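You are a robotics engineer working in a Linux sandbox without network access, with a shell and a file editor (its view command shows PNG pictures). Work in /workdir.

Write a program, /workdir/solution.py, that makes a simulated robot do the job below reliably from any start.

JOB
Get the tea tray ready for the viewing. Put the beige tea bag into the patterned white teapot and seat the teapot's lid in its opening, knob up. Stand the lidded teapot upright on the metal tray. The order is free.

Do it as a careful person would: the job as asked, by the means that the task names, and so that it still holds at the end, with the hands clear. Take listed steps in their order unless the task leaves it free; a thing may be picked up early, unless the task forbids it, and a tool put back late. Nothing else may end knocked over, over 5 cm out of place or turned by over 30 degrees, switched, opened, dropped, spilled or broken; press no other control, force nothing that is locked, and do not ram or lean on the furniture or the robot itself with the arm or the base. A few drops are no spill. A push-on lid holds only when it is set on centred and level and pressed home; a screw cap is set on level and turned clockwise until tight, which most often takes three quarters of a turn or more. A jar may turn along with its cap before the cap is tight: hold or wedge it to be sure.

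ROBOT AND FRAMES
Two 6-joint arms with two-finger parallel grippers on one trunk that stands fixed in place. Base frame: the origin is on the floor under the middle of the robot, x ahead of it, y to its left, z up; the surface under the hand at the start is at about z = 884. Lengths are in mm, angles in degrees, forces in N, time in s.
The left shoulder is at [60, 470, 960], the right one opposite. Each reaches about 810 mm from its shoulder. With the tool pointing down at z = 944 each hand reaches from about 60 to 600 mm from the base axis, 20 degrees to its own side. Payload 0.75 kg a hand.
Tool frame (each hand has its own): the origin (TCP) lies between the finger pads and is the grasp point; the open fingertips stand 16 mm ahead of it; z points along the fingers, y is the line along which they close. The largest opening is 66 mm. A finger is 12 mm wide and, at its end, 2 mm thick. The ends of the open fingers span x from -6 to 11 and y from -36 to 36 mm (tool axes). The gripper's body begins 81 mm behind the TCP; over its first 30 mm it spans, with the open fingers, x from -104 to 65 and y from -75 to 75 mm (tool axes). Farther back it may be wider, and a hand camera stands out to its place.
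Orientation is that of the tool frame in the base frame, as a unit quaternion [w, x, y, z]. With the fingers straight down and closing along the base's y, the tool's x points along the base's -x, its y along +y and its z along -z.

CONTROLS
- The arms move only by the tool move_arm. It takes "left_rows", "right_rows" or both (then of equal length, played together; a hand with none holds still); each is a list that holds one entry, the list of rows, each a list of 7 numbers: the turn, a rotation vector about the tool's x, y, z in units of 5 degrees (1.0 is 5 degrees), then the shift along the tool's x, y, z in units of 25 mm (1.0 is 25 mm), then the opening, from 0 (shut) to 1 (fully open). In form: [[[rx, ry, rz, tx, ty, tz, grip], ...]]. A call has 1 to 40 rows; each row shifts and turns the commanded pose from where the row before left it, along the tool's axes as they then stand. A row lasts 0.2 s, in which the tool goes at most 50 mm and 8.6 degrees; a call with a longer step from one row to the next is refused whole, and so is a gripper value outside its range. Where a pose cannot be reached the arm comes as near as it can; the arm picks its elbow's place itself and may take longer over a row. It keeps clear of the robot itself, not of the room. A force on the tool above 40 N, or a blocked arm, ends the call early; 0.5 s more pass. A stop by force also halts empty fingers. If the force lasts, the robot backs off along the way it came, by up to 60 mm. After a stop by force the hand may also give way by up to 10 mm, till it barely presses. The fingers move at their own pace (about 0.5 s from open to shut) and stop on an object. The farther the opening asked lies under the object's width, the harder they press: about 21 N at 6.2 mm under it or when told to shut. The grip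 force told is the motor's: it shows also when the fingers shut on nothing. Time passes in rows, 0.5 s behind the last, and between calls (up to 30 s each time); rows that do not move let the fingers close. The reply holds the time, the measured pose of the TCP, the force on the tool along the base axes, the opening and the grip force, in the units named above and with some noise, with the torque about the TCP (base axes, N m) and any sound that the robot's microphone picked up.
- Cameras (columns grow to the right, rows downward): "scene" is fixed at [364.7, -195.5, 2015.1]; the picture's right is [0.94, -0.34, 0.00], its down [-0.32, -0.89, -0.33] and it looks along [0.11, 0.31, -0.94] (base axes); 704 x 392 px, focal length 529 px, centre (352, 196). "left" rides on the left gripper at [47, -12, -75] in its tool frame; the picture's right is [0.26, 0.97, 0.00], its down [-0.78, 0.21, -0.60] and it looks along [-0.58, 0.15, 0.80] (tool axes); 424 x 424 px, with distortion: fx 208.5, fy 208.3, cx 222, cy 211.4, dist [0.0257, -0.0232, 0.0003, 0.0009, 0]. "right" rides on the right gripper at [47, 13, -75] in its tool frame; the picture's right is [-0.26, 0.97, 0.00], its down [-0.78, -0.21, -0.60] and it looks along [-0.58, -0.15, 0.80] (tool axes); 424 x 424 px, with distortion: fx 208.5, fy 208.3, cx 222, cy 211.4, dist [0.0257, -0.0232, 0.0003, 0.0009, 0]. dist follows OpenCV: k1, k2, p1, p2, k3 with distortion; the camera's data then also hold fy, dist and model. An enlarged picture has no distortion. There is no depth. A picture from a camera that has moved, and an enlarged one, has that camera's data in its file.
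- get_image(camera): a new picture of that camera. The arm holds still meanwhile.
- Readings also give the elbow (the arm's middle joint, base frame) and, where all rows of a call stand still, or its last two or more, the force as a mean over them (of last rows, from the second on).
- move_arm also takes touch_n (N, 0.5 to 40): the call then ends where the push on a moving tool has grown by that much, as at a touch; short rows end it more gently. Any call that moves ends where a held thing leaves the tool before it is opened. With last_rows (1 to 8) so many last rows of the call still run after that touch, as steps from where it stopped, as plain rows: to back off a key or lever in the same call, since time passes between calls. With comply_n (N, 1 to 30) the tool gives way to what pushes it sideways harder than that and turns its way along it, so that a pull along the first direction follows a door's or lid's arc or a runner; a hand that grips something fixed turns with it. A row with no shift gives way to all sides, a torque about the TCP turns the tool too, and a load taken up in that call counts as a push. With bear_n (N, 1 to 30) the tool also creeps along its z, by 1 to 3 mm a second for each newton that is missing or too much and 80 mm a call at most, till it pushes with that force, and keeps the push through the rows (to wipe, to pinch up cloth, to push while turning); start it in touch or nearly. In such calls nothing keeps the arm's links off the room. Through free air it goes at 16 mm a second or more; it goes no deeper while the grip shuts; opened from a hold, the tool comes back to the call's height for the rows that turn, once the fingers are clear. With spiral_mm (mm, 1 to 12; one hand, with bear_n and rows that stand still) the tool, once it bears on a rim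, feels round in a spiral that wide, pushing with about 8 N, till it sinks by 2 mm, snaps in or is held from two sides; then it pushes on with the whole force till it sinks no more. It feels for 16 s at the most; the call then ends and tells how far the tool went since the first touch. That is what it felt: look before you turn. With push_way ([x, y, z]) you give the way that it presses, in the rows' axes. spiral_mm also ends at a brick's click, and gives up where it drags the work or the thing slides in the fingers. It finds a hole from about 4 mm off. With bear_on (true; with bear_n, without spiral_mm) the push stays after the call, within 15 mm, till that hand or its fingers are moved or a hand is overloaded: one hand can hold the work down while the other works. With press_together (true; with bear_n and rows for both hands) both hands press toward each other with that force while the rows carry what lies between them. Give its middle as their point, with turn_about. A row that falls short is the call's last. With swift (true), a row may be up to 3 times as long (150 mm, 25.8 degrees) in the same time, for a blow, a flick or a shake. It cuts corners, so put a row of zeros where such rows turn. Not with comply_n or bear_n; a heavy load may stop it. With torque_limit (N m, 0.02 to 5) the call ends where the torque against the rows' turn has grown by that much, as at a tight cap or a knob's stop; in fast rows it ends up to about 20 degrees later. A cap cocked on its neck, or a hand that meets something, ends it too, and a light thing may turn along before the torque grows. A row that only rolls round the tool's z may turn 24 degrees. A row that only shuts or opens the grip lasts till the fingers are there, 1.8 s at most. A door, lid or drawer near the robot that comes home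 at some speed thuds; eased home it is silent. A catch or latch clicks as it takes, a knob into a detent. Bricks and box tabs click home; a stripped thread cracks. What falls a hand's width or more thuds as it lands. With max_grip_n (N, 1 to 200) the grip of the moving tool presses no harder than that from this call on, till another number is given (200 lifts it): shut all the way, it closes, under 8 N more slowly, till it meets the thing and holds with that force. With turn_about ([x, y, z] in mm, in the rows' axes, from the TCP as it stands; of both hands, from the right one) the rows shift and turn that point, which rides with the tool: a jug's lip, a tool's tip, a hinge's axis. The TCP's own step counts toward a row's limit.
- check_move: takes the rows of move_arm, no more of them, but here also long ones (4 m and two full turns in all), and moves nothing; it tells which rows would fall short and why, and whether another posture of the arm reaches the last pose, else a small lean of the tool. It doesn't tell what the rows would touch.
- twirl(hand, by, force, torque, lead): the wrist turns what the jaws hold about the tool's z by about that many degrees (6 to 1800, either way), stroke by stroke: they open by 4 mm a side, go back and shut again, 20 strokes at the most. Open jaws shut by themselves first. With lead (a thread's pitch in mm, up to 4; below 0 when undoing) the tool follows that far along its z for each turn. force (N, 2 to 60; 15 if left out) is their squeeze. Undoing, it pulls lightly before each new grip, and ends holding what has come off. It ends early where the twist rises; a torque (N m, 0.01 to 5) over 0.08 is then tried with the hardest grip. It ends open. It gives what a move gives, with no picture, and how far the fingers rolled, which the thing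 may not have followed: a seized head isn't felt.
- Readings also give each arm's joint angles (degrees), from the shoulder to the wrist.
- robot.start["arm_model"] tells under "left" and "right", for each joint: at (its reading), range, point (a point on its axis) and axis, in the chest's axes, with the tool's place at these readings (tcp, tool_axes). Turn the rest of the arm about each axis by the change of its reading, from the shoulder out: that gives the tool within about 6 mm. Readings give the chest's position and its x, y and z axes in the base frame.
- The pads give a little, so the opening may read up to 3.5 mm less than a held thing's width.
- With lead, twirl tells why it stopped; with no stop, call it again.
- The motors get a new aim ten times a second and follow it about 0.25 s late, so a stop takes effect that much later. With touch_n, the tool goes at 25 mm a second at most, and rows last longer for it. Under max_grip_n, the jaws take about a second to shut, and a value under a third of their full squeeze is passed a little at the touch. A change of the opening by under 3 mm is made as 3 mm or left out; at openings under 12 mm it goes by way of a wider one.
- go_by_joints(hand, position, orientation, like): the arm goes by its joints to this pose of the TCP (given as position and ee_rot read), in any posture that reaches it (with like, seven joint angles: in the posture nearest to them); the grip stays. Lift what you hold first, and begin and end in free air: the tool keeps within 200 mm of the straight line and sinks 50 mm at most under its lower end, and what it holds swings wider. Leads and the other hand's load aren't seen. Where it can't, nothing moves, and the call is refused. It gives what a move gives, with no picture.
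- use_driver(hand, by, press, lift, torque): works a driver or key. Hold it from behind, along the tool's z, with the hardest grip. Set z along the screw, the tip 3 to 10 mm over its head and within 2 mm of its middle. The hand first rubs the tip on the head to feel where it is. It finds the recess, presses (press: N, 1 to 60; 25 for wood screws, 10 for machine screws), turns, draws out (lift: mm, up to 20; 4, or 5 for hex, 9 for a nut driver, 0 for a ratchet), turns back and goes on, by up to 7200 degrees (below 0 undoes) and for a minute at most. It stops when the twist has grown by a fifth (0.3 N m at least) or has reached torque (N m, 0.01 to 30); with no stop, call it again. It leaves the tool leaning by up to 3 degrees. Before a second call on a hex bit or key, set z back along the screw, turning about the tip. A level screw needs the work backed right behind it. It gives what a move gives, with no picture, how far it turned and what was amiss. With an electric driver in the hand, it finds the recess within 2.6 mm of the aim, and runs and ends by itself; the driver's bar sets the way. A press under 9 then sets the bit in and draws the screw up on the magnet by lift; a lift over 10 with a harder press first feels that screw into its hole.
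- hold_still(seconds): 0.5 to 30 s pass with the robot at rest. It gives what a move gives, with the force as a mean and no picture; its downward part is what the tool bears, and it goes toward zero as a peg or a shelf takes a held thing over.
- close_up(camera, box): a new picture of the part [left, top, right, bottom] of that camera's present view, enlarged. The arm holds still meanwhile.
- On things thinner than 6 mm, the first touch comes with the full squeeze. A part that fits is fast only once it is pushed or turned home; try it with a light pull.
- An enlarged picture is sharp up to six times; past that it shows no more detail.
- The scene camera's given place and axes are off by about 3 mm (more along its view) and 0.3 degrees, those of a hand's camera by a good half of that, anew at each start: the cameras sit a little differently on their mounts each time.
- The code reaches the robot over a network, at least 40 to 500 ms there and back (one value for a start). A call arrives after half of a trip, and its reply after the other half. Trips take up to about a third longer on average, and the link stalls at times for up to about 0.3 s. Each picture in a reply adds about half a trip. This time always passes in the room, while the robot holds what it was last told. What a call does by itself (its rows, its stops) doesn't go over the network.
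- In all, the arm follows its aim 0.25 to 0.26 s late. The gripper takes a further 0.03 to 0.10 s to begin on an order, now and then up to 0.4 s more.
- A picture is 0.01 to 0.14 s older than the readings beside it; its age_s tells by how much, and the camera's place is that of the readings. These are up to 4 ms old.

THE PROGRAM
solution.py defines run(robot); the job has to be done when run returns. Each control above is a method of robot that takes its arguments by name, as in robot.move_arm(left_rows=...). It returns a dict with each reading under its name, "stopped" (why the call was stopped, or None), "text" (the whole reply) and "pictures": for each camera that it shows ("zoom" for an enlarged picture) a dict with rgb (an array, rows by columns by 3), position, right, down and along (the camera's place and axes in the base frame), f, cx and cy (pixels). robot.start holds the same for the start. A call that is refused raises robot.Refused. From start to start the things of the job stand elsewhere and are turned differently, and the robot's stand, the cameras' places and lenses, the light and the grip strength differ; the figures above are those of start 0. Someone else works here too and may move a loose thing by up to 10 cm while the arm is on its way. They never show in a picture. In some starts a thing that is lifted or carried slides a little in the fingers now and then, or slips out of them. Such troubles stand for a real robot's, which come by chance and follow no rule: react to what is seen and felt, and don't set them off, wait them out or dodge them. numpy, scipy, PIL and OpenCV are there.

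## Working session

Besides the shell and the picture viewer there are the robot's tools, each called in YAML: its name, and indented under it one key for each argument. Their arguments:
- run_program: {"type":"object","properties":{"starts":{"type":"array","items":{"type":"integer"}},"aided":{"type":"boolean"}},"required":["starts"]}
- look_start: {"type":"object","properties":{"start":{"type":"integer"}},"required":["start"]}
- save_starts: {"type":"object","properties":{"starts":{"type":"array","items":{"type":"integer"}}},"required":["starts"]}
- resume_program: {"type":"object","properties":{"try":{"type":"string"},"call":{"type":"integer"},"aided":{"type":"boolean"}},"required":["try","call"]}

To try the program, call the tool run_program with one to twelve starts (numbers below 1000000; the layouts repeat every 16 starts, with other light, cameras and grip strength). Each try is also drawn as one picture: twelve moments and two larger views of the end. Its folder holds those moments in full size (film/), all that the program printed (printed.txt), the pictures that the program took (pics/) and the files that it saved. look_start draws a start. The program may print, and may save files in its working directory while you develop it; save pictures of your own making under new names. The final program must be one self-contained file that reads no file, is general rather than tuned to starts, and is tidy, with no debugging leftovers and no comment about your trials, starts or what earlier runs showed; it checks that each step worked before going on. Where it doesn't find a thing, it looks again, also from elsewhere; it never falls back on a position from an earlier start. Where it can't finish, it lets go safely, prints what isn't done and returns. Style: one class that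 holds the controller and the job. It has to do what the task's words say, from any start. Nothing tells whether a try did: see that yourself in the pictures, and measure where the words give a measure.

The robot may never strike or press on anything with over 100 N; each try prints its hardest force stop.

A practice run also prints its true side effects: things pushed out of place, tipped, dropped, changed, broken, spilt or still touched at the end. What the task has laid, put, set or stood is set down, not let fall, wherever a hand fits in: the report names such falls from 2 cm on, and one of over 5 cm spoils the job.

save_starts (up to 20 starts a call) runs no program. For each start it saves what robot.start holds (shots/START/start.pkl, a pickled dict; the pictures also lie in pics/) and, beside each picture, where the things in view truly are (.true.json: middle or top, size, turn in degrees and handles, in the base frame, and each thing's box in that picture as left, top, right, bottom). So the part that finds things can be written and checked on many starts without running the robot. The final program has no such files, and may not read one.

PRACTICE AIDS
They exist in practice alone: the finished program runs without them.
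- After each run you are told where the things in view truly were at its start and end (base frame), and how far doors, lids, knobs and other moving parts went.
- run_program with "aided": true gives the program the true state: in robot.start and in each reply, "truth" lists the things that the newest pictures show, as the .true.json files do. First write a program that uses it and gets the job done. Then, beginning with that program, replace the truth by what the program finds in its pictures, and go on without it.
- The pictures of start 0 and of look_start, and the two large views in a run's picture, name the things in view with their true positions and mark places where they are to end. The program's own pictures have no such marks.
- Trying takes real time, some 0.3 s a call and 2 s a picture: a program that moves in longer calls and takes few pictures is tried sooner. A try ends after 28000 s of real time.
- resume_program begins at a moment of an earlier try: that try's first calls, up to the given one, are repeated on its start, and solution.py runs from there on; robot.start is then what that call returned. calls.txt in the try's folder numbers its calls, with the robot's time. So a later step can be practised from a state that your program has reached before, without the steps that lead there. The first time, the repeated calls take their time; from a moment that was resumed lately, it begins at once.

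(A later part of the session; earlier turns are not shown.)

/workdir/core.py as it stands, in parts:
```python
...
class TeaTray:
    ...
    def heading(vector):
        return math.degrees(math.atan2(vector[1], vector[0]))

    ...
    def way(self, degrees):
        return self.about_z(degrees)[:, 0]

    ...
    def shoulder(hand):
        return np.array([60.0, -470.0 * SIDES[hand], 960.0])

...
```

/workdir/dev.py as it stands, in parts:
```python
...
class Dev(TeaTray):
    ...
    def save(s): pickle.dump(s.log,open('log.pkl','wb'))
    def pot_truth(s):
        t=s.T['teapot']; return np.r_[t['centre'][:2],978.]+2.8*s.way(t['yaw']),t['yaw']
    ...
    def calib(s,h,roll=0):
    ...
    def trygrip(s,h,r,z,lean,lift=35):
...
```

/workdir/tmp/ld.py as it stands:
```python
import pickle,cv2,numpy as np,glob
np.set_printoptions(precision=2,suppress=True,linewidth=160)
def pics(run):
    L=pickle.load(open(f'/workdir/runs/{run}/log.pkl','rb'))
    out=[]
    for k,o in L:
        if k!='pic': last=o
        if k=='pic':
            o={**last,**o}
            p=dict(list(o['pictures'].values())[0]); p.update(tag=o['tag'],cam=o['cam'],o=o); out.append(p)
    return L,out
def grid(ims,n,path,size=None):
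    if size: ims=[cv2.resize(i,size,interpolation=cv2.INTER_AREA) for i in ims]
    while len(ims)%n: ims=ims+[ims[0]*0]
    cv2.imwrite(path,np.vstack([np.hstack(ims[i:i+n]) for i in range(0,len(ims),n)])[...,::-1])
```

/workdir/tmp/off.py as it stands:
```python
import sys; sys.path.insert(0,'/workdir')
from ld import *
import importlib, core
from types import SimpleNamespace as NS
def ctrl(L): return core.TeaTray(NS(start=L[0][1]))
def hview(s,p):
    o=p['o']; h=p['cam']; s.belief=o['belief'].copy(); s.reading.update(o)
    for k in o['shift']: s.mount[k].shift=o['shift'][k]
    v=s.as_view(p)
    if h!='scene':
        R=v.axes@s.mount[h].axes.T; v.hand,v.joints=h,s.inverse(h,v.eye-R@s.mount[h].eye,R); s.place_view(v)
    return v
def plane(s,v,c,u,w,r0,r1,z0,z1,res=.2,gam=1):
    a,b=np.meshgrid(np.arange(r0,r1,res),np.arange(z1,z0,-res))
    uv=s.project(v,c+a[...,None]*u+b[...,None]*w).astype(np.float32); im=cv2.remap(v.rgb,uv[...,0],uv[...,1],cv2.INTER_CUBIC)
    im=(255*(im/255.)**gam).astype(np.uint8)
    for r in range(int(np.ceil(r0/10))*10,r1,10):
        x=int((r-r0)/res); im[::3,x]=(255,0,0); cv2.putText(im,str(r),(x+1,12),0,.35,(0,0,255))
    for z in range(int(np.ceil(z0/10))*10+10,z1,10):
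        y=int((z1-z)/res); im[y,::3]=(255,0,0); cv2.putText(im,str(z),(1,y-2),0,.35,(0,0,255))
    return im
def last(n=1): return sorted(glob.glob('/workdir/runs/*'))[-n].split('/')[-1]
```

run_program:
  starts: [8]
  aided: true

```text
start 8: the program ran to its end; ended at 90 s after 72 calls; force stops 0; side effects: none; picture: runs/007_start8/film.png
truly, at the start (base frame, mm): tea bag middle [350.0, -20.0, 890.0]; teapot middle [328.0, 147.0, 932.0], turned 90.0 degrees; teapot lid middle [309.0, 354.0, 901.0], turned -166.0 degrees; tea tray top [562.0, 139.0, 889.0], turned -74.0 degrees; teacup middle [449.0, 246.0, 920.0], turned -74.0 degrees; teacup middle [492.0, 76.0, 920.0], turned -74.0 degrees; tea tray middle [562.0, 139.0, 893.0], turned -74.0 degrees
truly, at the end (base frame, mm): tea bag middle [350.0, -20.0, 890.0]; teapot middle [315.0, 152.0, 932.0], turned 81.0 degrees; teapot lid middle [309.0, 354.0, 901.0], turned -166.0 degrees; tea tray top [562.0, 139.0, 889.0], turned -74.0 degrees; teacup middle [449.0, 246.0, 920.0], turned -74.0 degrees; teacup middle [492.0, 76.0, 920.0], turned -74.0 degrees; tea tray middle [562.0, 139.0, 893.0], turned -74.0 degrees; top island drawer middle [436.0, 450.0, 743.0], slid to 0.0 (shut 0.0, open 424.0)
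truly, parts that move: top island drawer slides from 0 (shut) to 424 (open) mm: 0 at the start, 0 to 0 on the way, 0 at the end
mount True [ 0.1 -1.1  1.4]
pot seen [ 4.1  6.2 -0.2] [-1.4 -3.7] 1.0 -> [ 0.3 -0.3  0.6]
pot seen [-0.1  1.  -0.1] [ 0.7 -0.4] 0.99 -> [ 0.   0.2 -0. ]
pot seen [ 0.5 -0.4 -0.1] [-0.9 -1. ] 0.84 -> [ 0.4 -0.2 -0. ]
belief [-1.1 -0.5  0.4  3.4 -1.7  0.5 -0.2 -0.  -1.1  3.7 -1.5 -0.1]
--- grip 88 55 0 q [ 42.6   5.2 103.8  -3.3  73.  -51.1]
shut left true [334.  230.3 955.6] F [1.7, -1.8, -0.3] w 13.5 25.6
shut pot [331.0, 143.0, 933.0] 89.0 tilt 0 [885.0, 981.0]
up left true [335.  230.6 991.1] F [-0.9, -1.2, -11.2] w 13.5 25.8
up pot [326.0, 152.0, 940.0] 85.0 tilt 18 [864.0, 1017.0]
4s pot [327.0, 152.0, 941.0] 85.0 tilt 19 [863.0, 1018.0]
down left true [333.1 231.1 961.4] F [2.0, -0.4, 6.1] w 13.3 25.9
left pot [325.0, 147.0, 932.0] 86.0 tilt 0 [885.0, 980.0]
--- grip 75 35 25 q [ 31.3   0.1 118.3  24.7  55.5 -79.7]
shut left true [329.7 227.6 934.6] F [-3.4, 2.4, 3.6] w 13.5 26.3
shut pot [324.0, 148.0, 932.0] 88.0 tilt 0 [885.0, 980.0]
up left true [330.8 229.  969.5] F [1.2, -2.3, -10.1] w 13.3 26.5
up pot [318.0, 150.0, 941.0] 83.0 tilt 19 [862.0, 1019.0]
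4s pot [318.0, 150.0, 941.0] 83.0 tilt 20 [861.0, 1021.0]
down left true [330.8 227.7 942.3] F [2.5, 2.0, 7.4] w 13.3 25.8
left pot [319.0, 151.0, 932.0] 83.0 tilt 0 [885.0, 980.0]
--- grip 65 72 25 q [ 32.2  -2.1 113.1  22.8  62.9 -77.7]
shut left true [328.1 221.3 973.6] F [2.1, -1.3, -0.6] w 16.9 26.3
shut pot [318.0, 152.0, 933.0] 85.0 tilt 0 [885.0, 981.0]
up left true [ 327.8  222.3 1008. ] F [1.0, -2.8, -10.1] w 13.7 26.1
up pot [315.0, 165.0, 942.0] 80.0 tilt 24 [858.0, 1026.0]
4s pot [317.0, 166.0, 942.0] 80.0 tilt 25 [856.0, 1028.0]
down left true [329.1 223.9 978.5] F [2.4, 1.3, 8.4] w 13.5 26.0
left pot [315.0, 152.0, 932.0] 81.0 tilt 0 [885.0, 980.0]
```

```bash
cd /workdir/tmp; python3 -c "
from off import *
L,P=pics(last()); s=ctrl(L); p=[p for p in P if p['tag']=='side'][0]; t=[t for t in p['o']['truth'] if t['name']=='teapot'][0]; u=s.way(t['yaw']); c=np.array([*t['centre'][:2],885.])+2.8*u
a=plane(s,hview(s,p),c,u,core.UP,30,120,10,100)
grid([a]+[p['rgb'][::-1,::-1] for p in P if p['tag']=='up' and p['cam']=='left'],4,'a.png',(400,400))
"
```

```text
(no output)
```

View /workdir/tmp/a.png

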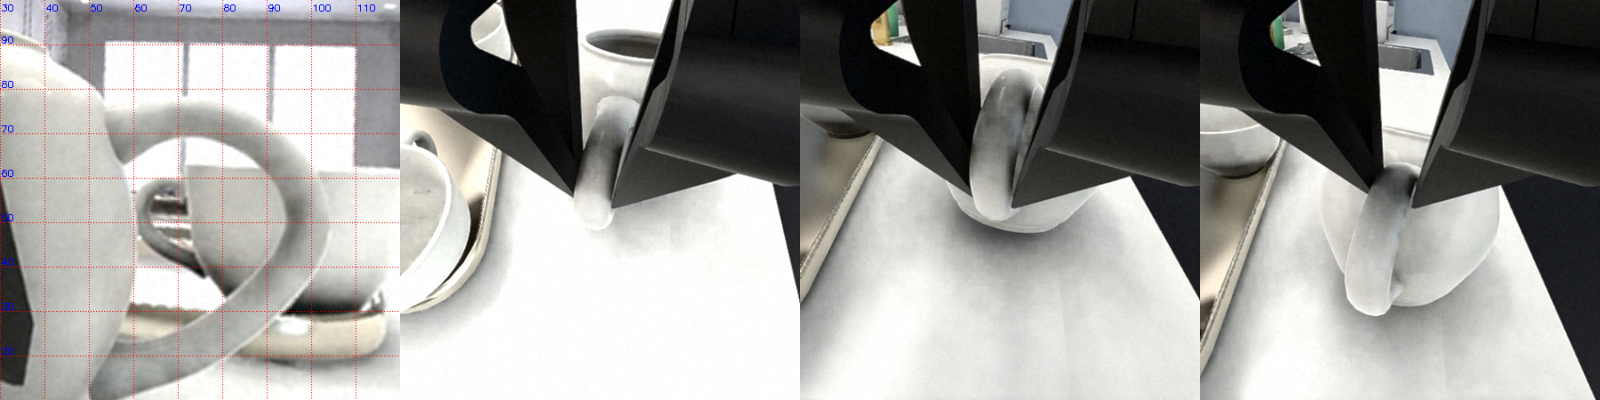

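```bash
cd /workdir
cat > exp.py <<'E'
def run(robot):
    s=Dev(robot)
    try: body(s)
    finally: s.save()
def body(s):
    h='left'
    c=s.calib(h); _,yaw=s.pot_truth(); az=s.heading(c-s.shoulder(h))
    s.trygrip(h,61,45,25,60)
    s.trygrip(h,60,40,40,60)
    s.trygrip(h,58,38,55,60)
    s.trygrip(h,62,45,15,60)
E
cat core.py dev.py exp.py > solution.py
```

```text
(no output)
```

run_program:
  starts: [8]
  aided: true

```text
start 8: the program ran to its end; ended at 103 s after 82 calls; force stops 0; side effects: none; picture: runs/008_start8/film.png
truly, at the start (base frame, mm): tea bag middle [350.0, -20.0, 890.0]; teapot middle [328.0, 147.0, 932.0], turned 90.0 degrees; teapot lid middle [309.0, 354.0, 901.0], turned -166.0 degrees; tea tray top [562.0, 139.0, 889.0], turned -74.0 degrees; teacup middle [449.0, 246.0, 920.0], turned -74.0 degrees; teacup middle [492.0, 76.0, 920.0], turned -74.0 degrees; tea tray middle [562.0, 139.0, 893.0], turned -74.0 degrees
truly, at the end (base frame, mm): tea bag middle [350.0, -20.0, 890.0]; teapot middle [316.0, 201.0, 932.0], turned 72.0 degrees; teapot lid middle [309.0, 354.0, 901.0], turned -166.0 degrees; tea tray top [562.0, 139.0, 889.0], turned -74.0 degrees; teacup middle [449.0, 246.0, 920.0], turned -74.0 degrees; teacup middle [492.0, 76.0, 920.0], turned -74.0 degrees; tea tray middle [562.0, 139.0, 893.0], turned -74.0 degrees; top island drawer middle [436.0, 450.0, 743.0], slid to 0.0 (shut 0.0, open 424.0)
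truly, parts that move: top island drawer slides from 0 (shut) to 424 (open) mm: 0 at the start, 0 to 0 on the way, 0 at the end
mount True [ 0.1 -1.1  1.4]
pot seen [ 4.1  6.2 -0.2] [-1.4 -3.7] 1.0 -> [ 0.3 -0.3  0.6]
moved
pot seen [-0.1  0.9 -0.4] [ 0.9 -0.8] 1.0 -> [ 0.   0.4 -0.3]
pot seen [ 0.4 -0.1 -0.3] [-1.1 -0.4] 0.95 -> [ 0.3 -0.  -0.1]
belief [-1.4 -0.5  0.4  3.7 -1.7  0.2 -0.3  0.  -1.5  4.1 -1.   0. ]
--- grip 61 45 25 q [ 24.4  -6.  123.2  24.4  57.9 -81.7]
shut left true [326.5 275.4 943.7] F [-4.1, 0.4, 0.6] w 10.4 26.1
shut pot [323.0, 206.0, 933.0] 91.0 tilt 0 [885.0, 981.0]
up left true [ 326.3  275.2 1005.2] F [13.6, -5.8, -0.7] w 7.6 26.2
up pot [322.0, 207.0, 986.0] 88.0 tilt 9 [922.0, 1051.0]
4s pot [321.0, 207.0, 986.0] 88.0 tilt 9 [922.0, 1051.0]
down left true [329.2 275.2 953.8] F [2.1, 1.9, 8.3] w 7.6 25.9
left pot [328.0, 210.0, 932.0] 84.0 tilt 0 [885.0, 980.0]
--- grip 60 40 40 q [  14.3   -1.4  125.6   43.4   62.4 -109.2]
shut left true [335.2 278.8 937.9] F [3.2, 2.3, 5.8] w 6.3 26.4
shut pot [321.0, 206.0, 933.0] 82.0 tilt 1 [884.0, 982.0]
up left true [334.4 279.4 999.4] F [0.5, 0.4, -12.4] w 6.3 26.0
up pot [321.0, 207.0, 994.0] 82.0 tilt 1 [944.0, 1043.0]
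4s pot [321.0, 207.0, 995.0] 82.0 tilt 2 [946.0, 1045.0]
down left true [334.2 279.2 942.9] F [2.1, 0.2, 4.7] w 6.3 26.4
left pot [321.0, 208.0, 932.0] 82.0 tilt 0 [885.0, 980.0]
--- grip 58 38 55 q [   7.8    4.1  129.    58.2   69.9 -128.2]
shut left true [331.4 279.  934.7] F [-0.6, -0.1, -4.6] w 7.6 25.8
shut pot [318.0, 203.0, 933.0] 83.0 tilt 0 [885.0, 981.0]
up left true [331.4 279.7 995.2] F [3.2, -1.1, -10.4] w 7.6 26.1
up pot [317.0, 205.0, 983.0] 82.0 tilt 7 [923.0, 1043.0]
4s pot [320.0, 223.0, 944.0] 81.0 tilt 36 [845.0, 1044.0]
down left true [329.4 277.4 939.6] F [3.4, 3.2, 6.9] w 7.6 26.2
left pot [315.0, 202.0, 932.0] 76.0 tilt 0 [885.0, 980.0]
--- grip 62 45 15 q [ 30.4  -1.  114.9  12.6  65.1 -82.1]
shut left true [330.4 265.7 945.3] F [-1.2, 3.5, 5.4] w 13.1 26.5
shut pot [314.0, 200.0, 932.0] 79.0 tilt 0 [885.0, 980.0]
up left true [ 331.4  266.6 1006.7] F [13.1, -8.8, -1.8] w 7.6 25.9
up pot [314.0, 205.0, 976.0] 75.0 tilt 19 [896.0, 1056.0]
4s pot [313.0, 206.0, 976.0] 75.0 tilt 19 [896.0, 1056.0]
down left true [332.7 263.2 958.1] F [3.3, 1.5, 12.8] w 7.4 25.3
left pot [316.0, 201.0, 932.0] 72.0 tilt 0 [885.0, 980.0]
```

```bash
cd /workdir/tmp; python3 -c "
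from off import *
L,P=pics(last()); s=ctrl(L)
grid([p['rgb'][::-1,::-1] for p in P if p['tag']=='up' and p['cam']=='left'],4,'a.png',(360,360))
"
```

```text
(no output)
```

View /workdir/tmp/a.png

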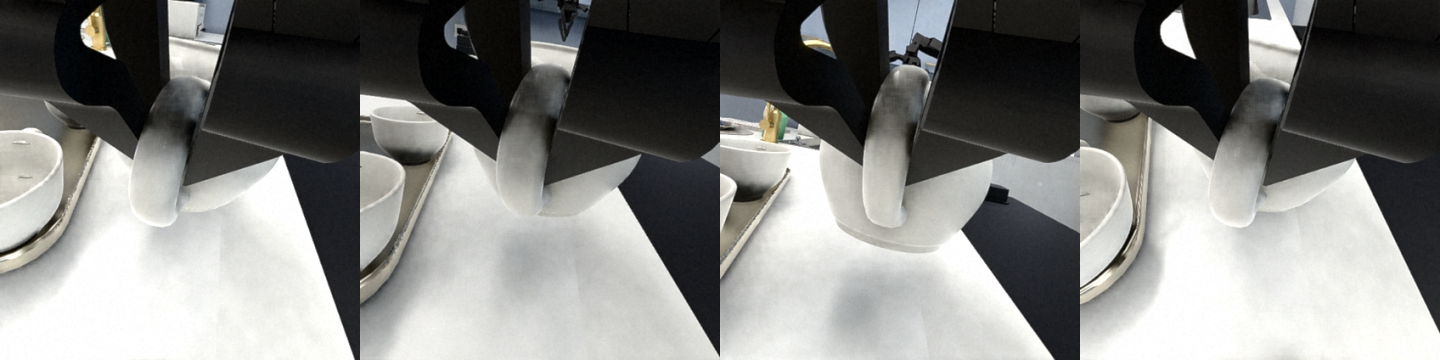

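```bash
cd /workdir && cat core.py
```

```text
import math
from types import SimpleNamespace

import cv2
import numpy as np
from scipy.ndimage import gaussian_filter1d
from scipy.optimize import least_squares
from scipy.spatial.transform import Rotation

# Lengths are in mm and angles in degrees; heights of things count from the surface they stand on.
COUNTER_Z = 885.0
UP = np.array([0.0, 0.0, 1.0])

SIDES = {"left": -1, "right": 1}
UPPER_ARM, FOREARM, HAND, ELBOW_CRANK = 305.94, 300.0, 200.0, 11.31
JOINT_LOW = np.array([-170, -98, 26, -165, 12, -168])
JOINT_HIGH = np.array([170, 66, 165, 165, 122, 168])
JOINT_SLACK = np.array([0.18, 0.65, 0.45, 0.12, 0.2, 0.15])
ARM_ERROR_SPREAD = np.array([2, 1.5, 1.5, 4, 2, 3.5, 0.5, 0.5, 6, 6, 3, 0.5])
FINGERTIP = np.array([3.5, 0.0, 15.5])
HAND_VIEW = [60, 10, 384, 334]

RIM = SimpleNamespace(radius=33.05, bead=-2.0, height=93.0, contrast=1)
LID = SimpleNamespace(radius=32.5, bead=2.0, height=7.0, contrast=0)


class Unfinished(Exception):
    pass


class TeaTray:
    def __init__(self, robot):
        self.robot = robot
        self.reading = dict(robot.start)
        self.opening = {hand: 1.0 for hand in SIDES}
        self.slack = {hand: np.zeros(6) for hand in SIDES}
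        self.mount = {}
        for hand in SIDES:
            p, R = self.read_pose(hand)
            view = self.as_view(robot.start["pictures"][hand])
            self.mount[hand] = SimpleNamespace(eye=R.T @ (view.eye - p), axes=R.T @ view.axes, shift=np.zeros(3))
        n = len(ARM_ERROR_SPREAD)
        self.slot = {"left": slice(0, n), "right": slice(n, 2 * n)}
        for i, name in enumerate(("pot", "lid", "bag", "cup")):
            self.slot[name] = slice(2 * n + 2 * i, 2 * n + 2 * i + 2)
        self.belief = np.zeros(2 * n + 8)
        self.doubt = np.diag(np.r_[ARM_ERROR_SPREAD, ARM_ERROR_SPREAD, [1000.0] * 8] ** 2)

    # ---- geometry

    @staticmethod
    def about_z(degrees):
        c, s = math.cos(math.radians(degrees)), math.sin(math.radians(degrees))
        return np.array([[c, -s, 0], [s, c, 0], [0, 0, 1]])

    @staticmethod
    def about_y(degrees):
        c, s = math.cos(math.radians(degrees)), math.sin(math.radians(degrees))
        return np.array([[c, 0, s], [0, 1, 0], [-s, 0, c]])

    @staticmethod
    def turn(vector):
        return cv2.Rodrigues(np.radians(np.array(vector, float)))[0]

    @staticmethod
    def turn_of(R):
        return Rotation.from_matrix(R).as_rotvec(degrees=True)

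    @staticmethod
    def heading(vector):
        return math.degrees(math.atan2(vector[1], vector[0]))

    @staticmethod
    def wrap(degrees):
        return (degrees + 180) % 360 - 180

    def way(self, degrees):
        return self.about_z(degrees)[:, 0]

    def attitude(self, heading, lean=0.0, roll=0.0):
        """Fingers down, then leant toward the heading, then rolled about their own axis."""
        return self.about_z(heading) @ self.about_y(180 - lean) @ self.about_z(roll)

    @staticmethod
    def shoulder(hand):
        return np.array([60.0, -470.0 * SIDES[hand], 960.0])

    def forward(self, hand, q):
        side = SIDES[hand]
        base = self.about_z(side * q[0])
        forearm = base @ self.about_y(q[1] + q[2])
        R = forearm @ self.about_z(side * q[3]) @ self.about_y(q[4]) @ self.about_z(side * q[5])
        elbow = UPPER_ARM * (base @ self.about_y(q[1] + ELBOW_CRANK))[:, 2]
        return self.shoulder(hand) + elbow + FOREARM * forearm[:, 2] + HAND * R[:, 2], R

    def inverse(self, hand, p, R):
        side = SIDES[hand]
        wrist = p - HAND * R[:, 2] - self.shoulder(hand)
        out = math.hypot(wrist[0], wrist[1])
        span = min(max(math.hypot(out, wrist[2]), 20.0), UPPER_ARM + FOREARM - 0.01)
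        pitch = math.atan2(out, wrist[2])
        upper = math.degrees(pitch - math.acos((UPPER_ARM**2 + span**2 - FOREARM**2) / (2 * UPPER_ARM * span)))
        lower = math.degrees(pitch + math.acos((FOREARM**2 + span**2 - UPPER_ARM**2) / (2 * FOREARM * span)))
        yaw = self.heading(wrist)
        M = (self.about_z(yaw) @ self.about_y(lower)).T @ R
        return np.array([side * yaw, upper - ELBOW_CRANK, lower - upper + ELBOW_CRANK,
                         side * self.heading(M[:, 2]), math.degrees(math.acos(min(1, max(-1, M[2, 2])))),
                         side * self.heading([-M[2, 0], M[2, 1]])])

    # ---- where the hands truly are

    def read_pose(self, hand):
        quaternion = np.roll(self.reading[hand + "_ee_rot"], -1)
        return np.array(self.reading[hand + "_position"], float), Rotation.from_quat(quaternion).as_matrix()

    def joints(self, hand):
        return self.inverse(hand, *self.read_pose(hand))

    def true_pose(self, hand, q=None, belief=None):
        """The tool's pose with the arm's estimated joint offsets, sag and mounting errors."""
        q = self.joints(hand) if q is None else q
        error = (self.belief if belief is None else belief)[self.slot[hand]]
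        bent = q + error[:6]
        bent[1] += error[11] * (math.sin(math.radians(q[1] + ELBOW_CRANK)) + 0.4 * math.sin(math.radians(q[1] + q[2])))
        p, R = self.forward(hand, bent)
        return p + error[8:11], R @ self.turn([error[6], error[7], 0])

    def joints_for(self, hand, p, R):
        """The joint readings at which the tool truly has this pose."""
        read_p, read_R = p, R
        for _ in range(4):
            q = self.inverse(hand, read_p, read_R)
            true_p, true_R = self.true_pose(hand, q)
            at_p, at_R = self.forward(hand, q)
            read_p, read_R = at_p + p - true_p, R @ true_R.T @ at_R
        return self.inverse(hand, read_p, read_R)

    @staticmethod
    def leeway(q):
        return float(np.min(np.minimum(q - JOINT_LOW, JOINT_HIGH - q)))

    def forget(self, name):
        slot = self.slot[name]
        self.doubt[slot, :] = self.doubt[:, slot] = 0
        self.doubt[slot, slot] = np.eye(2) * 1000.0**2

    def learn(self, name, misfit, spread):
        """One Kalman step that drives misfit(belief) to zero. Tells whether the thing was still where believed."""
        stayed = True
        for _ in range(2):
            miss = misfit(self.belief)
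            slope = np.array([(misfit(self.belief + step) - miss) / 0.01 for step in 0.01 * np.eye(len(self.belief))]).T
            expected = slope @ self.doubt @ slope.T + np.diag(np.square(spread))
            if not stayed or miss[:2] @ np.linalg.solve(expected[:2, :2], miss[:2]) < 16:
                break
            self.forget(name)
            stayed = False
        gain = self.doubt @ slope.T @ np.linalg.inv(expected)
        self.belief = self.belief - gain @ miss
        self.doubt = self.doubt - gain @ expected @ gain.T
        return stayed

    def learn_from_scene(self, name, point):
        return self.learn(name, lambda belief: point[:2] - belief[self.slot[name]], [1.5, 1.5])

    def learn_from_hand(self, view, name, point, normal, height, spread):
        """Takes in a hand's sight of a level thing of known height; gives its place under the new estimate."""
        p, R = view.pose
        point, normal = R.T @ (point - p), R.T @ normal

        def misfit(belief):
            p, R = self.true_pose(view.hand, view.joints, belief)
            return np.r_[p + R @ point - np.r_[belief[self.slot[name]], height], np.degrees((R @ normal)[:2])]

        self.learn(name, misfit, spread)
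        self.place_view(view)
        return view.pose[0] + view.pose[1] @ point

    # ---- motion

    def call(self, control, **arguments):
        reply = getattr(self.robot, control)(**arguments)
        self.reading.update(reply)
        return reply

    def follow(self, hand, path, **options):
        """Runs through joint readings, one a row, leading each joint by the slack that its friction takes up."""
        last = self.joints(hand)
        p, R = self.forward(hand, last + self.slack[hand])
        rows = []
        for q in path:
            self.slack[hand] = np.clip(self.slack[hand] + 8 * (q - last), -JOINT_SLACK, JOINT_SLACK)
            last = q
            next_p, next_R = self.forward(hand, q + self.slack[hand])
            turn = self.turn_of(R.T @ next_R)
            parts = math.ceil(max(np.linalg.norm(turn) / 8.4, np.linalg.norm(next_p - p) / 48, 1e-6))
            for _ in range(parts):
                rows.append([*(turn / parts / 5), *(R.T @ (next_p - p) / parts / 25), self.opening[hand]])
                R = R @ self.turn(turn / parts)
            p = next_p
        for i in range(0, len(rows), 40):
            chunk = [[float(v) for v in row] for row in rows[i:i + 40]]
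            reply = self.call("move_arm", **{hand + "_rows": [chunk]}, **options)
            if reply["stopped"]:
                return reply["stopped"]
        return None

    @staticmethod
    def pace(rows):
        """Fractions of a way, eased at both ends."""
        s = np.linspace(0, 1, math.ceil(1.3 * rows + 1e-6) + 1)[1:]
        return s - 0.3 * np.sin(2 * np.pi * s) / (2 * np.pi)

    def swing(self, hand, p, R):
        """Goes to a pose by the joints; for free air only."""
        start, end = self.joints(hand), self.joints_for(hand, p, R)
        rows = max(np.max(np.abs(end - start) / [5, 5, 6, 7, 7, 7.5]), 1)
        return self.follow(hand, [start + s * (end - start) for s in self.pace(rows)])

    def line(self, hand, p, R=None, step=20.0, **options):
        """Goes to a pose on a straight line, by step mm a row."""
        from_p, from_R = self.true_pose(hand)
        turn = np.zeros(3) if R is None else self.turn_of(R @ from_R.T)
        rows = max(np.linalg.norm(p - from_p) / step, np.linalg.norm(turn) / min(6.0, step / 2))
        path = [self.joints_for(hand, from_p + s * (p - from_p), self.turn(s * turn) @ from_R) for s in self.pace(rows)]
        return self.follow(hand, path, **options)

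    def settle(self, hand, p, R, within=1.0, step=20.0):
        """Goes to a pose and takes out what friction and sag leave over."""
        for _ in range(6):
            stopped = self.line(hand, p, R, step)
            if stopped or np.linalg.norm(self.true_pose(hand)[0] - p) < within:
                return stopped
        return None

    def grip(self, hand, width, **options):
        self.opening[hand] = width / 66.0
        row = [0.0] * 6 + [self.opening[hand]]
        self.call("move_arm", **{hand + "_rows": [[row] * 3]}, **options)
        return self.reading[hand + "_grip_width"]

    # ---- pictures

    @staticmethod
    def as_view(picture):
        axes = np.array([picture["right"], picture["down"], picture["along"]], float).T
        rgb = np.ascontiguousarray(picture["rgb"], np.uint8)
        return SimpleNamespace(eye=np.array(picture["position"], float), axes=Rotation.from_matrix(axes).as_matrix(),
                               f=picture["f"], centre=np.array([picture["cx"], picture["cy"]]) - 0.5, rgb=rgb,
                               grey=cv2.cvtColor(rgb, cv2.COLOR_RGB2GRAY).astype(np.float32))

    def hand_view(self, hand, box=HAND_VIEW):
        view = self.as_view(self.call("close_up", camera=hand, box=box)["pictures"]["zoom"])
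        R = view.axes @ self.mount[hand].axes.T
        view.hand, view.joints = hand, self.inverse(hand, view.eye - R @ self.mount[hand].eye, R)
        self.place_view(view)
        return view

    def place_view(self, view):
        mount = self.mount[view.hand]
        view.pose = p, R = self.true_pose(view.hand, view.joints)
        view.eye, view.axes = p + R @ (mount.eye + mount.shift), R @ mount.axes

    def scene_view(self, point=None, reach=None):
        """The scene camera's picture, enlarged to show reach mm all round the point."""
        if point is None:
            return self.as_view(self.call("get_image", camera="scene")["pictures"]["scene"])
        whole = self.as_view(self.robot.start["pictures"]["scene"])
        size = np.array(whole.grey.shape[::-1])
        half = size / 2 * np.clip(2 * reach * whole.f / np.linalg.norm(point - whole.eye) / size[1], 1 / 6, 1)
        middle = np.clip(self.project(whole, point), half, size - half)
        box = [int(v) for v in np.r_[middle - half, middle + half].round()]
        return self.as_view(self.call("close_up", camera="scene", box=box)["pictures"]["zoom"])

    @staticmethod
    def project(view, points):
        d = (points - view.eye) @ view.axes
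        return d[..., :2] / np.maximum(d[..., 2:], 1e-3) * view.f + view.centre

    @staticmethod
    def sample(image, pixels):
        """The image at these pixels; NaN outside of it."""
        flat = np.clip(pixels, -9, 9999).astype(np.float32).reshape(-1, pixels.shape[-2], 2)
        values = cv2.remap(image, flat[..., 0], flat[..., 1], cv2.INTER_LINEAR, borderValue=(math.nan,) * 4)
        return values.reshape(pixels.shape[:-1] + image.shape[2:])

    def edges(self, view, points, outward, reach, contrast):
        """Seeks the strongest edge across each point; contrast is +1 if brighter outside, 0 if either may be."""
        at = self.project(view, points)
        normal = self.project(view, points + 0.1 * outward) - at
        normal /= np.linalg.norm(normal, axis=1, keepdims=True) + 1e-12
        along = normal[:, ::-1] * [-1, 1]
        steps = np.arange(-reach - 2, reach + 2.01, 0.5)
        profile = np.mean([self.sample(view.grey, (at + k * along)[:, None] + steps[:, None] * normal[:, None])
                           for k in range(-2, 3)], axis=0)
        slope = np.nan_to_num(2 * gaussian_filter1d(profile, 2.0, axis=1, order=1, mode="nearest"))
        slope = slope * contrast if contrast else np.abs(slope)
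        best = slope[:, 4:-4].argmax(axis=1) + 4
        before, peak, after = (slope[np.arange(len(best)), best + k] for k in (-1, 0, 1))
        offset = steps[best] + 0.5 * np.clip(0.5 * (before - after) / np.minimum(before - 2 * peak + after, -1e-6), -1, 1)
        return at + offset[:, None] * normal, normal, peak

    def fit_outline(self, view, outline, start, firmness, contrast, reaches, usable=True):
        """Fits outline(x) -> (points, outward ways) to the picture's edges. Gives x and which points agree."""
        x = start = np.array(start, float)
        for reach in reaches:
            found, normal, strength = self.edges(view, *outline(x), reach, contrast)
            used = (strength > 1.0) & usable

            def gaps(x):
                return np.sum((self.project(view, outline(x)[0]) - found) * normal, axis=1)

            x = least_squares(lambda x: np.r_[gaps(x)[used], (x - start) * firmness], x,
                              loss="cauchy", f_scale=0.3, max_nfev=30).x
        return x, used & (np.abs(gaps(x)) < 0.7)

    def ring_outline(self, view, ring, centre, lean=np.eye(3), count=120):
        angle = np.arange(count) * 2 * np.pi / count
        spoke = np.stack([np.cos(angle), np.sin(angle), 0 * angle], axis=1) @ lean.T
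        points = centre + ring.radius * spoke
        outward = np.cross(np.cross(lean[:, 2], spoke), view.eye - points)
        outward /= np.linalg.norm(outward, axis=1, keepdims=True)
        return points + ring.bead * outward, outward

    def seek_ring(self, view, ring, near, reach, step=1.5):
        """The best place for a level ring within reach of a point, and its mean contrast."""
        grey = cv2.GaussianBlur(view.grey, (0, 0), 1.0)
        steps = np.arange(-reach, reach + 0.1, step)
        centres = near + np.stack(np.meshgrid(steps, steps, [0.0]), axis=-1).reshape(-1, 3)
        spokes = np.array([self.way(a) for a in range(0, 360, 8)])
        gap = max(1.5 * np.linalg.norm(near - view.eye) / view.f, 0.8 * step)
        outer, inner = (self.sample(grey, self.project(view, centres[:, None] + (ring.radius + ring.bead + d) * spokes))
                        for d in (gap, -gap))
        rise = np.nan_to_num(outer - inner)
        score = np.clip(rise * ring.contrast, -40, 40) if ring.contrast else np.minimum(np.abs(rise), 12)
        score = score.mean(axis=1)
        return centres[score.argmax()], score.max()

    def fit_ring(self, view, ring, centre, rise=0.02, tilt=0.02, lean=np.eye(3), usable=True, reaches=(7, 4, 2, 2)):
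        """A ring's centre and normal and the share of it that is seen; rise and tilt hold height and lean back."""
        def outline(x):
            return self.ring_outline(view, ring, x[:3], self.turn([x[3], x[4], 0]) @ lean)

        x, agrees = self.fit_outline(view, outline, np.r_[centre, 0, 0], np.array([1e-3, 1e-3, rise, tilt, tilt]),
                                     ring.contrast, reaches, usable)
        return x[:3], (self.turn([x[3], x[4], 0]) @ lean)[:, 2], agrees.mean()

    def find_mount(self, view):
        """Finds how the camera truly sits on the hand from the outline of the open fingertips."""
        points, edge, outward = [], [], []
        for side in (-1, 1):
            for back in range(2, 26, 2):
                points.append([-1.5 - 0.33 * back, side * (33 + 0.085 * back), 15.2 - back])
                edge.append([0.33, -0.085 * side, 1])
                outward.append([-1, 0, 0])
            for x in range(7):
                points.append([0.5 + x, side * 33, 15.2])
                edge.append([1, 0, 0])
                outward.append([0, 0, 1])
        mount = self.mount[view.hand]
        own = SimpleNamespace(**{**vars(view), "eye": mount.eye, "axes": mount.axes})
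        across = np.cross(edge, points - mount.eye)
        across *= np.sign(np.sum(across * outward, axis=1, keepdims=True)) / np.linalg.norm(across, axis=1, keepdims=True)
        shift, agrees = self.fit_outline(own, lambda x: (points - x, across), np.zeros(3), 1e-3, 1, (14, 8, 3, 3))
        if agrees.mean() > 0.8 and np.linalg.norm(shift) < 12:
            mount.shift = shift
            self.place_view(view)
            return True
        return False
```

```bash
cd /workdir && cat dev.py exp.py && cat tmp/ld.py tmp/off.py && ls runs shots tmp && nproc && free -g
```

```text
import pickle
np.set_printoptions(precision=1,suppress=True,linewidth=160)
class Dev(TeaTray):
    def __init__(s,robot):
        s.log=[('start',robot.start)]; s.T={}; s.eat(robot.start); s.tag=''
        super().__init__(robot)
    def eat(s,o):
        for t in o.get('truth',[]) or []:
            if t['name']=='teacup':
                s.T['cups']=[c for c in s.T.get('cups',[]) if np.linalg.norm(np.subtract(c['centre'],t['centre']))>60]+[t]
            else: s.T.setdefault(t['name'],{}).update(t)
    def call(s,control,**a):
        o=super().call(control,**a); s.eat(o)
        s.log.append(('pic' if o.get('pictures') else 'move',dict(o,tag=s.tag,cam=a.get('camera'),args=a,belief=s.belief.copy(),shift={h:m.shift for h,m in s.mount.items()})))
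        if o.get('stopped'): print('   STOP',o['stopped'])
        return o
    def save(s): pickle.dump(s.log,open('log.pkl','wb'))
    def pot_truth(s):
        t=s.T['teapot']; return np.r_[t['centre'][:2],978.]+2.8*s.way(t['yaw']),t['yaw']
    def st(s,h,tag=''):
        p,R=s.true_pose(h); print(tag,h,'true',p,'F',s.reading[h+'_force'],'w',s.reading[h+'_grip_width'],s.reading[h+'_grip_force'])
    def calib(s,h,roll=0):
        c,yaw=s.pot_truth(); s.learn_from_scene('pot',c)
        todo=[(100,-10,10,0),(60,0,5,roll+50),(50,0,5,roll)]
        while todo:
            dz,dr,lean,ro=todo[0]; az=s.heading(c-s.shoulder(h))
            while s.leeway(s.joints_for(h,c+[0,0,dz]+dr*s.way(az),s.attitude(az,lean,ro)))<0: lean+=3; dr-=3
            s.swing(h,c+[0,0,dz]+dr*s.way(az),s.attitude(az,lean,ro))
            v=s.hand_view(h)
            if np.linalg.norm(s.pot_truth()[0]-c)>3:
                c,yaw=s.pot_truth(); s.forget('pot'); s.learn_from_scene('pot',c); print('moved'); continue
            todo.pop(0)
            if not s.mount[h].shift.any(): print('mount',s.find_mount(v),s.mount[h].shift)
            x,_=s.seek_ring(v,RIM,c,30); x,n,q=s.fit_ring(v,RIM,x)
            print('pot seen',x-c,np.degrees(n[:2]),round(q,2),end=' ')
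            if q>.6: x=s.learn_from_hand(v,'pot',x,n,978,[.7,.7,.9,.7,.7])
            print('->',x-c)
        print('belief',s.belief[s.slot[h]])
        return x
    def potstate(s,tag=''):
        s.scene_view(np.array(s.T['teapot']['centre']),130); t=s.T['teapot']; print(tag,'pot',t['centre'],t['yaw'],'tilt',t['tilt'],t.get('foot_top_z'))
    def trygrip(s,h,r,z,lean,lift=35):
        c,yaw=s.pot_truth(); c[2]=885
        R=s.attitude(yaw+180,lean); tip=c+r*s.way(yaw)+[0,0,z]; p=tip-R@FINGERTIP
        print('--- grip',r,z,lean,'q',s.joints_for(h,p,R))
        s.swing(h,p-R[:,2]*40+[0,0,60],R); s.grip(h,40); s.line(h,p-R[:,2]*40,R); s.settle(h,p,R)
        s.grip(h,0); s.st(h,'shut'); s.tag='shut'; s.hand_view(h); s.potstate('shut')
        s.settle(h,p+[0,0,lift],R,2,10); s.st(h,'up'); s.tag='up'; s.hand_view(h); s.potstate('up'); s.tag=''
        s.call('hold_still',seconds=4); s.potstate('4s')
        s.line(h,p+[0,0,2],R,8); s.st(h,'down'); s.grip(h,40); s.line(h,p-R[:,2]*40,R); s.line(h,p-R[:,2]*40+[0,0,60],R); s.potstate('left')
def run(robot):
    s=Dev(robot)
    try: body(s)
    finally: s.save()
def body(s):
    h='left'
    c=s.calib(h); _,yaw=s.pot_truth(); az=s.heading(c-s.shoulder(h))
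    s.trygrip(h,61,45,25,60)
    s.trygrip(h,60,40,40,60)
    s.trygrip(h,58,38,55,60)
    s.trygrip(h,62,45,15,60)
import pickle,cv2,numpy as np,glob
np.set_printoptions(precision=2,suppress=True,linewidth=160)
def pics(run):
    L=pickle.load(open(f'/workdir/runs/{run}/log.pkl','rb'))
    out=[]
    for k,o in L:
        if k!='pic': last=o
        if k=='pic':
            o={**last,**o}
            p=dict(list(o['pictures'].values())[0]); p.update(tag=o['tag'],cam=o['cam'],o=o); out.append(p)
    return L,out
def grid(ims,n,path,size=None):
    if size: ims=[cv2.resize(i,size,interpolation=cv2.INTER_AREA) for i in ims]
    while len(ims)%n: ims=ims+[ims[0]*0]
    cv2.imwrite(path,np.vstack([np.hstack(ims[i:i+n]) for i in range(0,len(ims),n)])[...,::-1])
import sys; sys.path.insert(0,'/workdir')
from ld import *
import importlib, core
from types import SimpleNamespace as NS
def ctrl(L): return core.TeaTray(NS(start=L[0][1]))
def hview(s,p):
    o=p['o']; h=p['cam']; s.belief=o['belief'].copy(); s.reading.update(o)
    for k in o['shift']: s.mount[k].shift=o['shift'][k]
    v=s.as_view(p)
    if h!='scene':
        R=v.axes@s.mount[h].axes.T; v.hand,v.joints=h,s.inverse(h,v.eye-R@s.mount[h].eye,R); s.place_view(v)
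    return v
def plane(s,v,c,u,w,r0,r1,z0,z1,res=.2,gam=1):
    a,b=np.meshgrid(np.arange(r0,r1,res),np.arange(z1,z0,-res))
    uv=s.project(v,c+a[...,None]*u+b[...,None]*w).astype(np.float32); im=cv2.remap(v.rgb,uv[...,0],uv[...,1],cv2.INTER_CUBIC)
    im=(255*(im/255.)**gam).astype(np.uint8)
    for r in range(int(np.ceil(r0/10))*10,r1,10):
        x=int((r-r0)/res); im[::3,x]=(255,0,0); cv2.putText(im,str(r),(x+1,12),0,.35,(0,0,255))
    for z in range(int(np.ceil(z0/10))*10+10,z1,10):
        y=int((z1-z)/res); im[y,::3]=(255,0,0); cv2.putText(im,str(z),(1,y-2),0,.35,(0,0,255))
    return im
def last(n=1): return sorted(glob.glob('/workdir/runs/*'))[-n].split('/')[-1]
runs:
002_start0
003_start0
004_start0
004_start11
004_start13
004_start14
004_start2
004_start3
004_start7
004_start8
005_start1
006_start0
007_start8
008_start8

shots:
0
1
10
11
12
13
14
15
2
3
4
5
6
7
8
9

tmp:
a.png
b.png
ld.py
lib0.py
m0.png
m1.png
m1.py
m2.png
m2.py
m3.png
m3.py
m4.py
m5.py
m6.py
m7.py
m8.py
m9.py
mont.py
obs.pkl
off.py
vis.py
2
               total        used        free      shared  buff/cache   available
Mem:               3           0           3           0           0           3
Swap:              0           0           0
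```

View /workdir/start0/pics/000_scene.png

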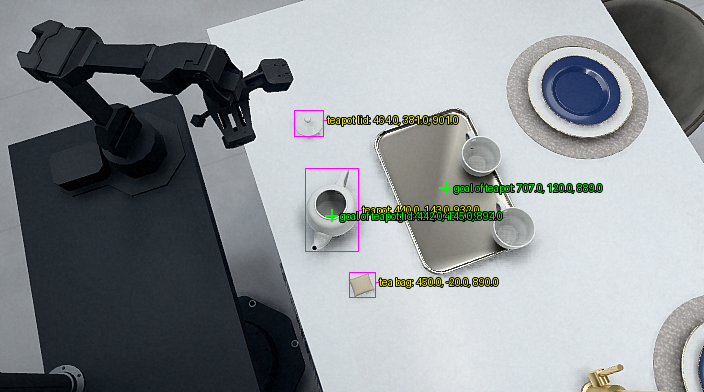

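```bash
cd /workdir && cat > tmp/n1.py <<'EOF'
import sys; sys.path.insert(0,'/workdir/tmp')
from off import *
import json
ims=[]
for i in range(16):
    st=pickle.load(open(f'/workdir/shots/{i}/start.pkl','rb'))
    ims.append(st['pictures']['scene']['rgb'][:, 100:620].copy())
    cv2.putText(ims[-1],str(i),(5,20),0,.8,(255,0,0),2)
grid(ims,4,'/workdir/tmp/a.png')
import glob
print(open(glob.glob('/workdir/shots/0/pics/*scene*.true.json')[0]).read()[:3000])
EOF
python tmp/n1.py
```

```text
{"time_s": 0.0, "things": [{"name": "tea bag", "centre": [450.0, -20.0, 890.0], "corners": [[430.0, -2.0, 890.0], [429.0, -38.0, 890.0], [471.0, -38.0, 889.0], [470.0, -2.0, 890.0]], "top_z": 896.0, "box": [349, 272, 375, 297]}, {"name": "teapot", "centre": [440.0, 143.0, 932.0], "size": [202.0, 112.0, 95.0], "yaw": 51.0, "tilt": 0, "foot_top_z": [885.0, 980.0], "handles": [[501.0, 218.0, 940.0]], "box": [305, 168, 358, 251]}, {"name": "teapot lid", "centre": [464.0, 381.0, 901.0], "size": [69.0, 69.0, 32.0], "yaw": -86.0, "tilt": 0, "foot_top_z": [885.0, 917.0], "handles": [[464.0, 381.0, 914.0]], "box": [294, 110, 323, 136]}, {"name": "tea tray", "top": [707.0, 120.0, 889.0], "size": [330.0, 210.0], "yaw": 90.0}]}
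```

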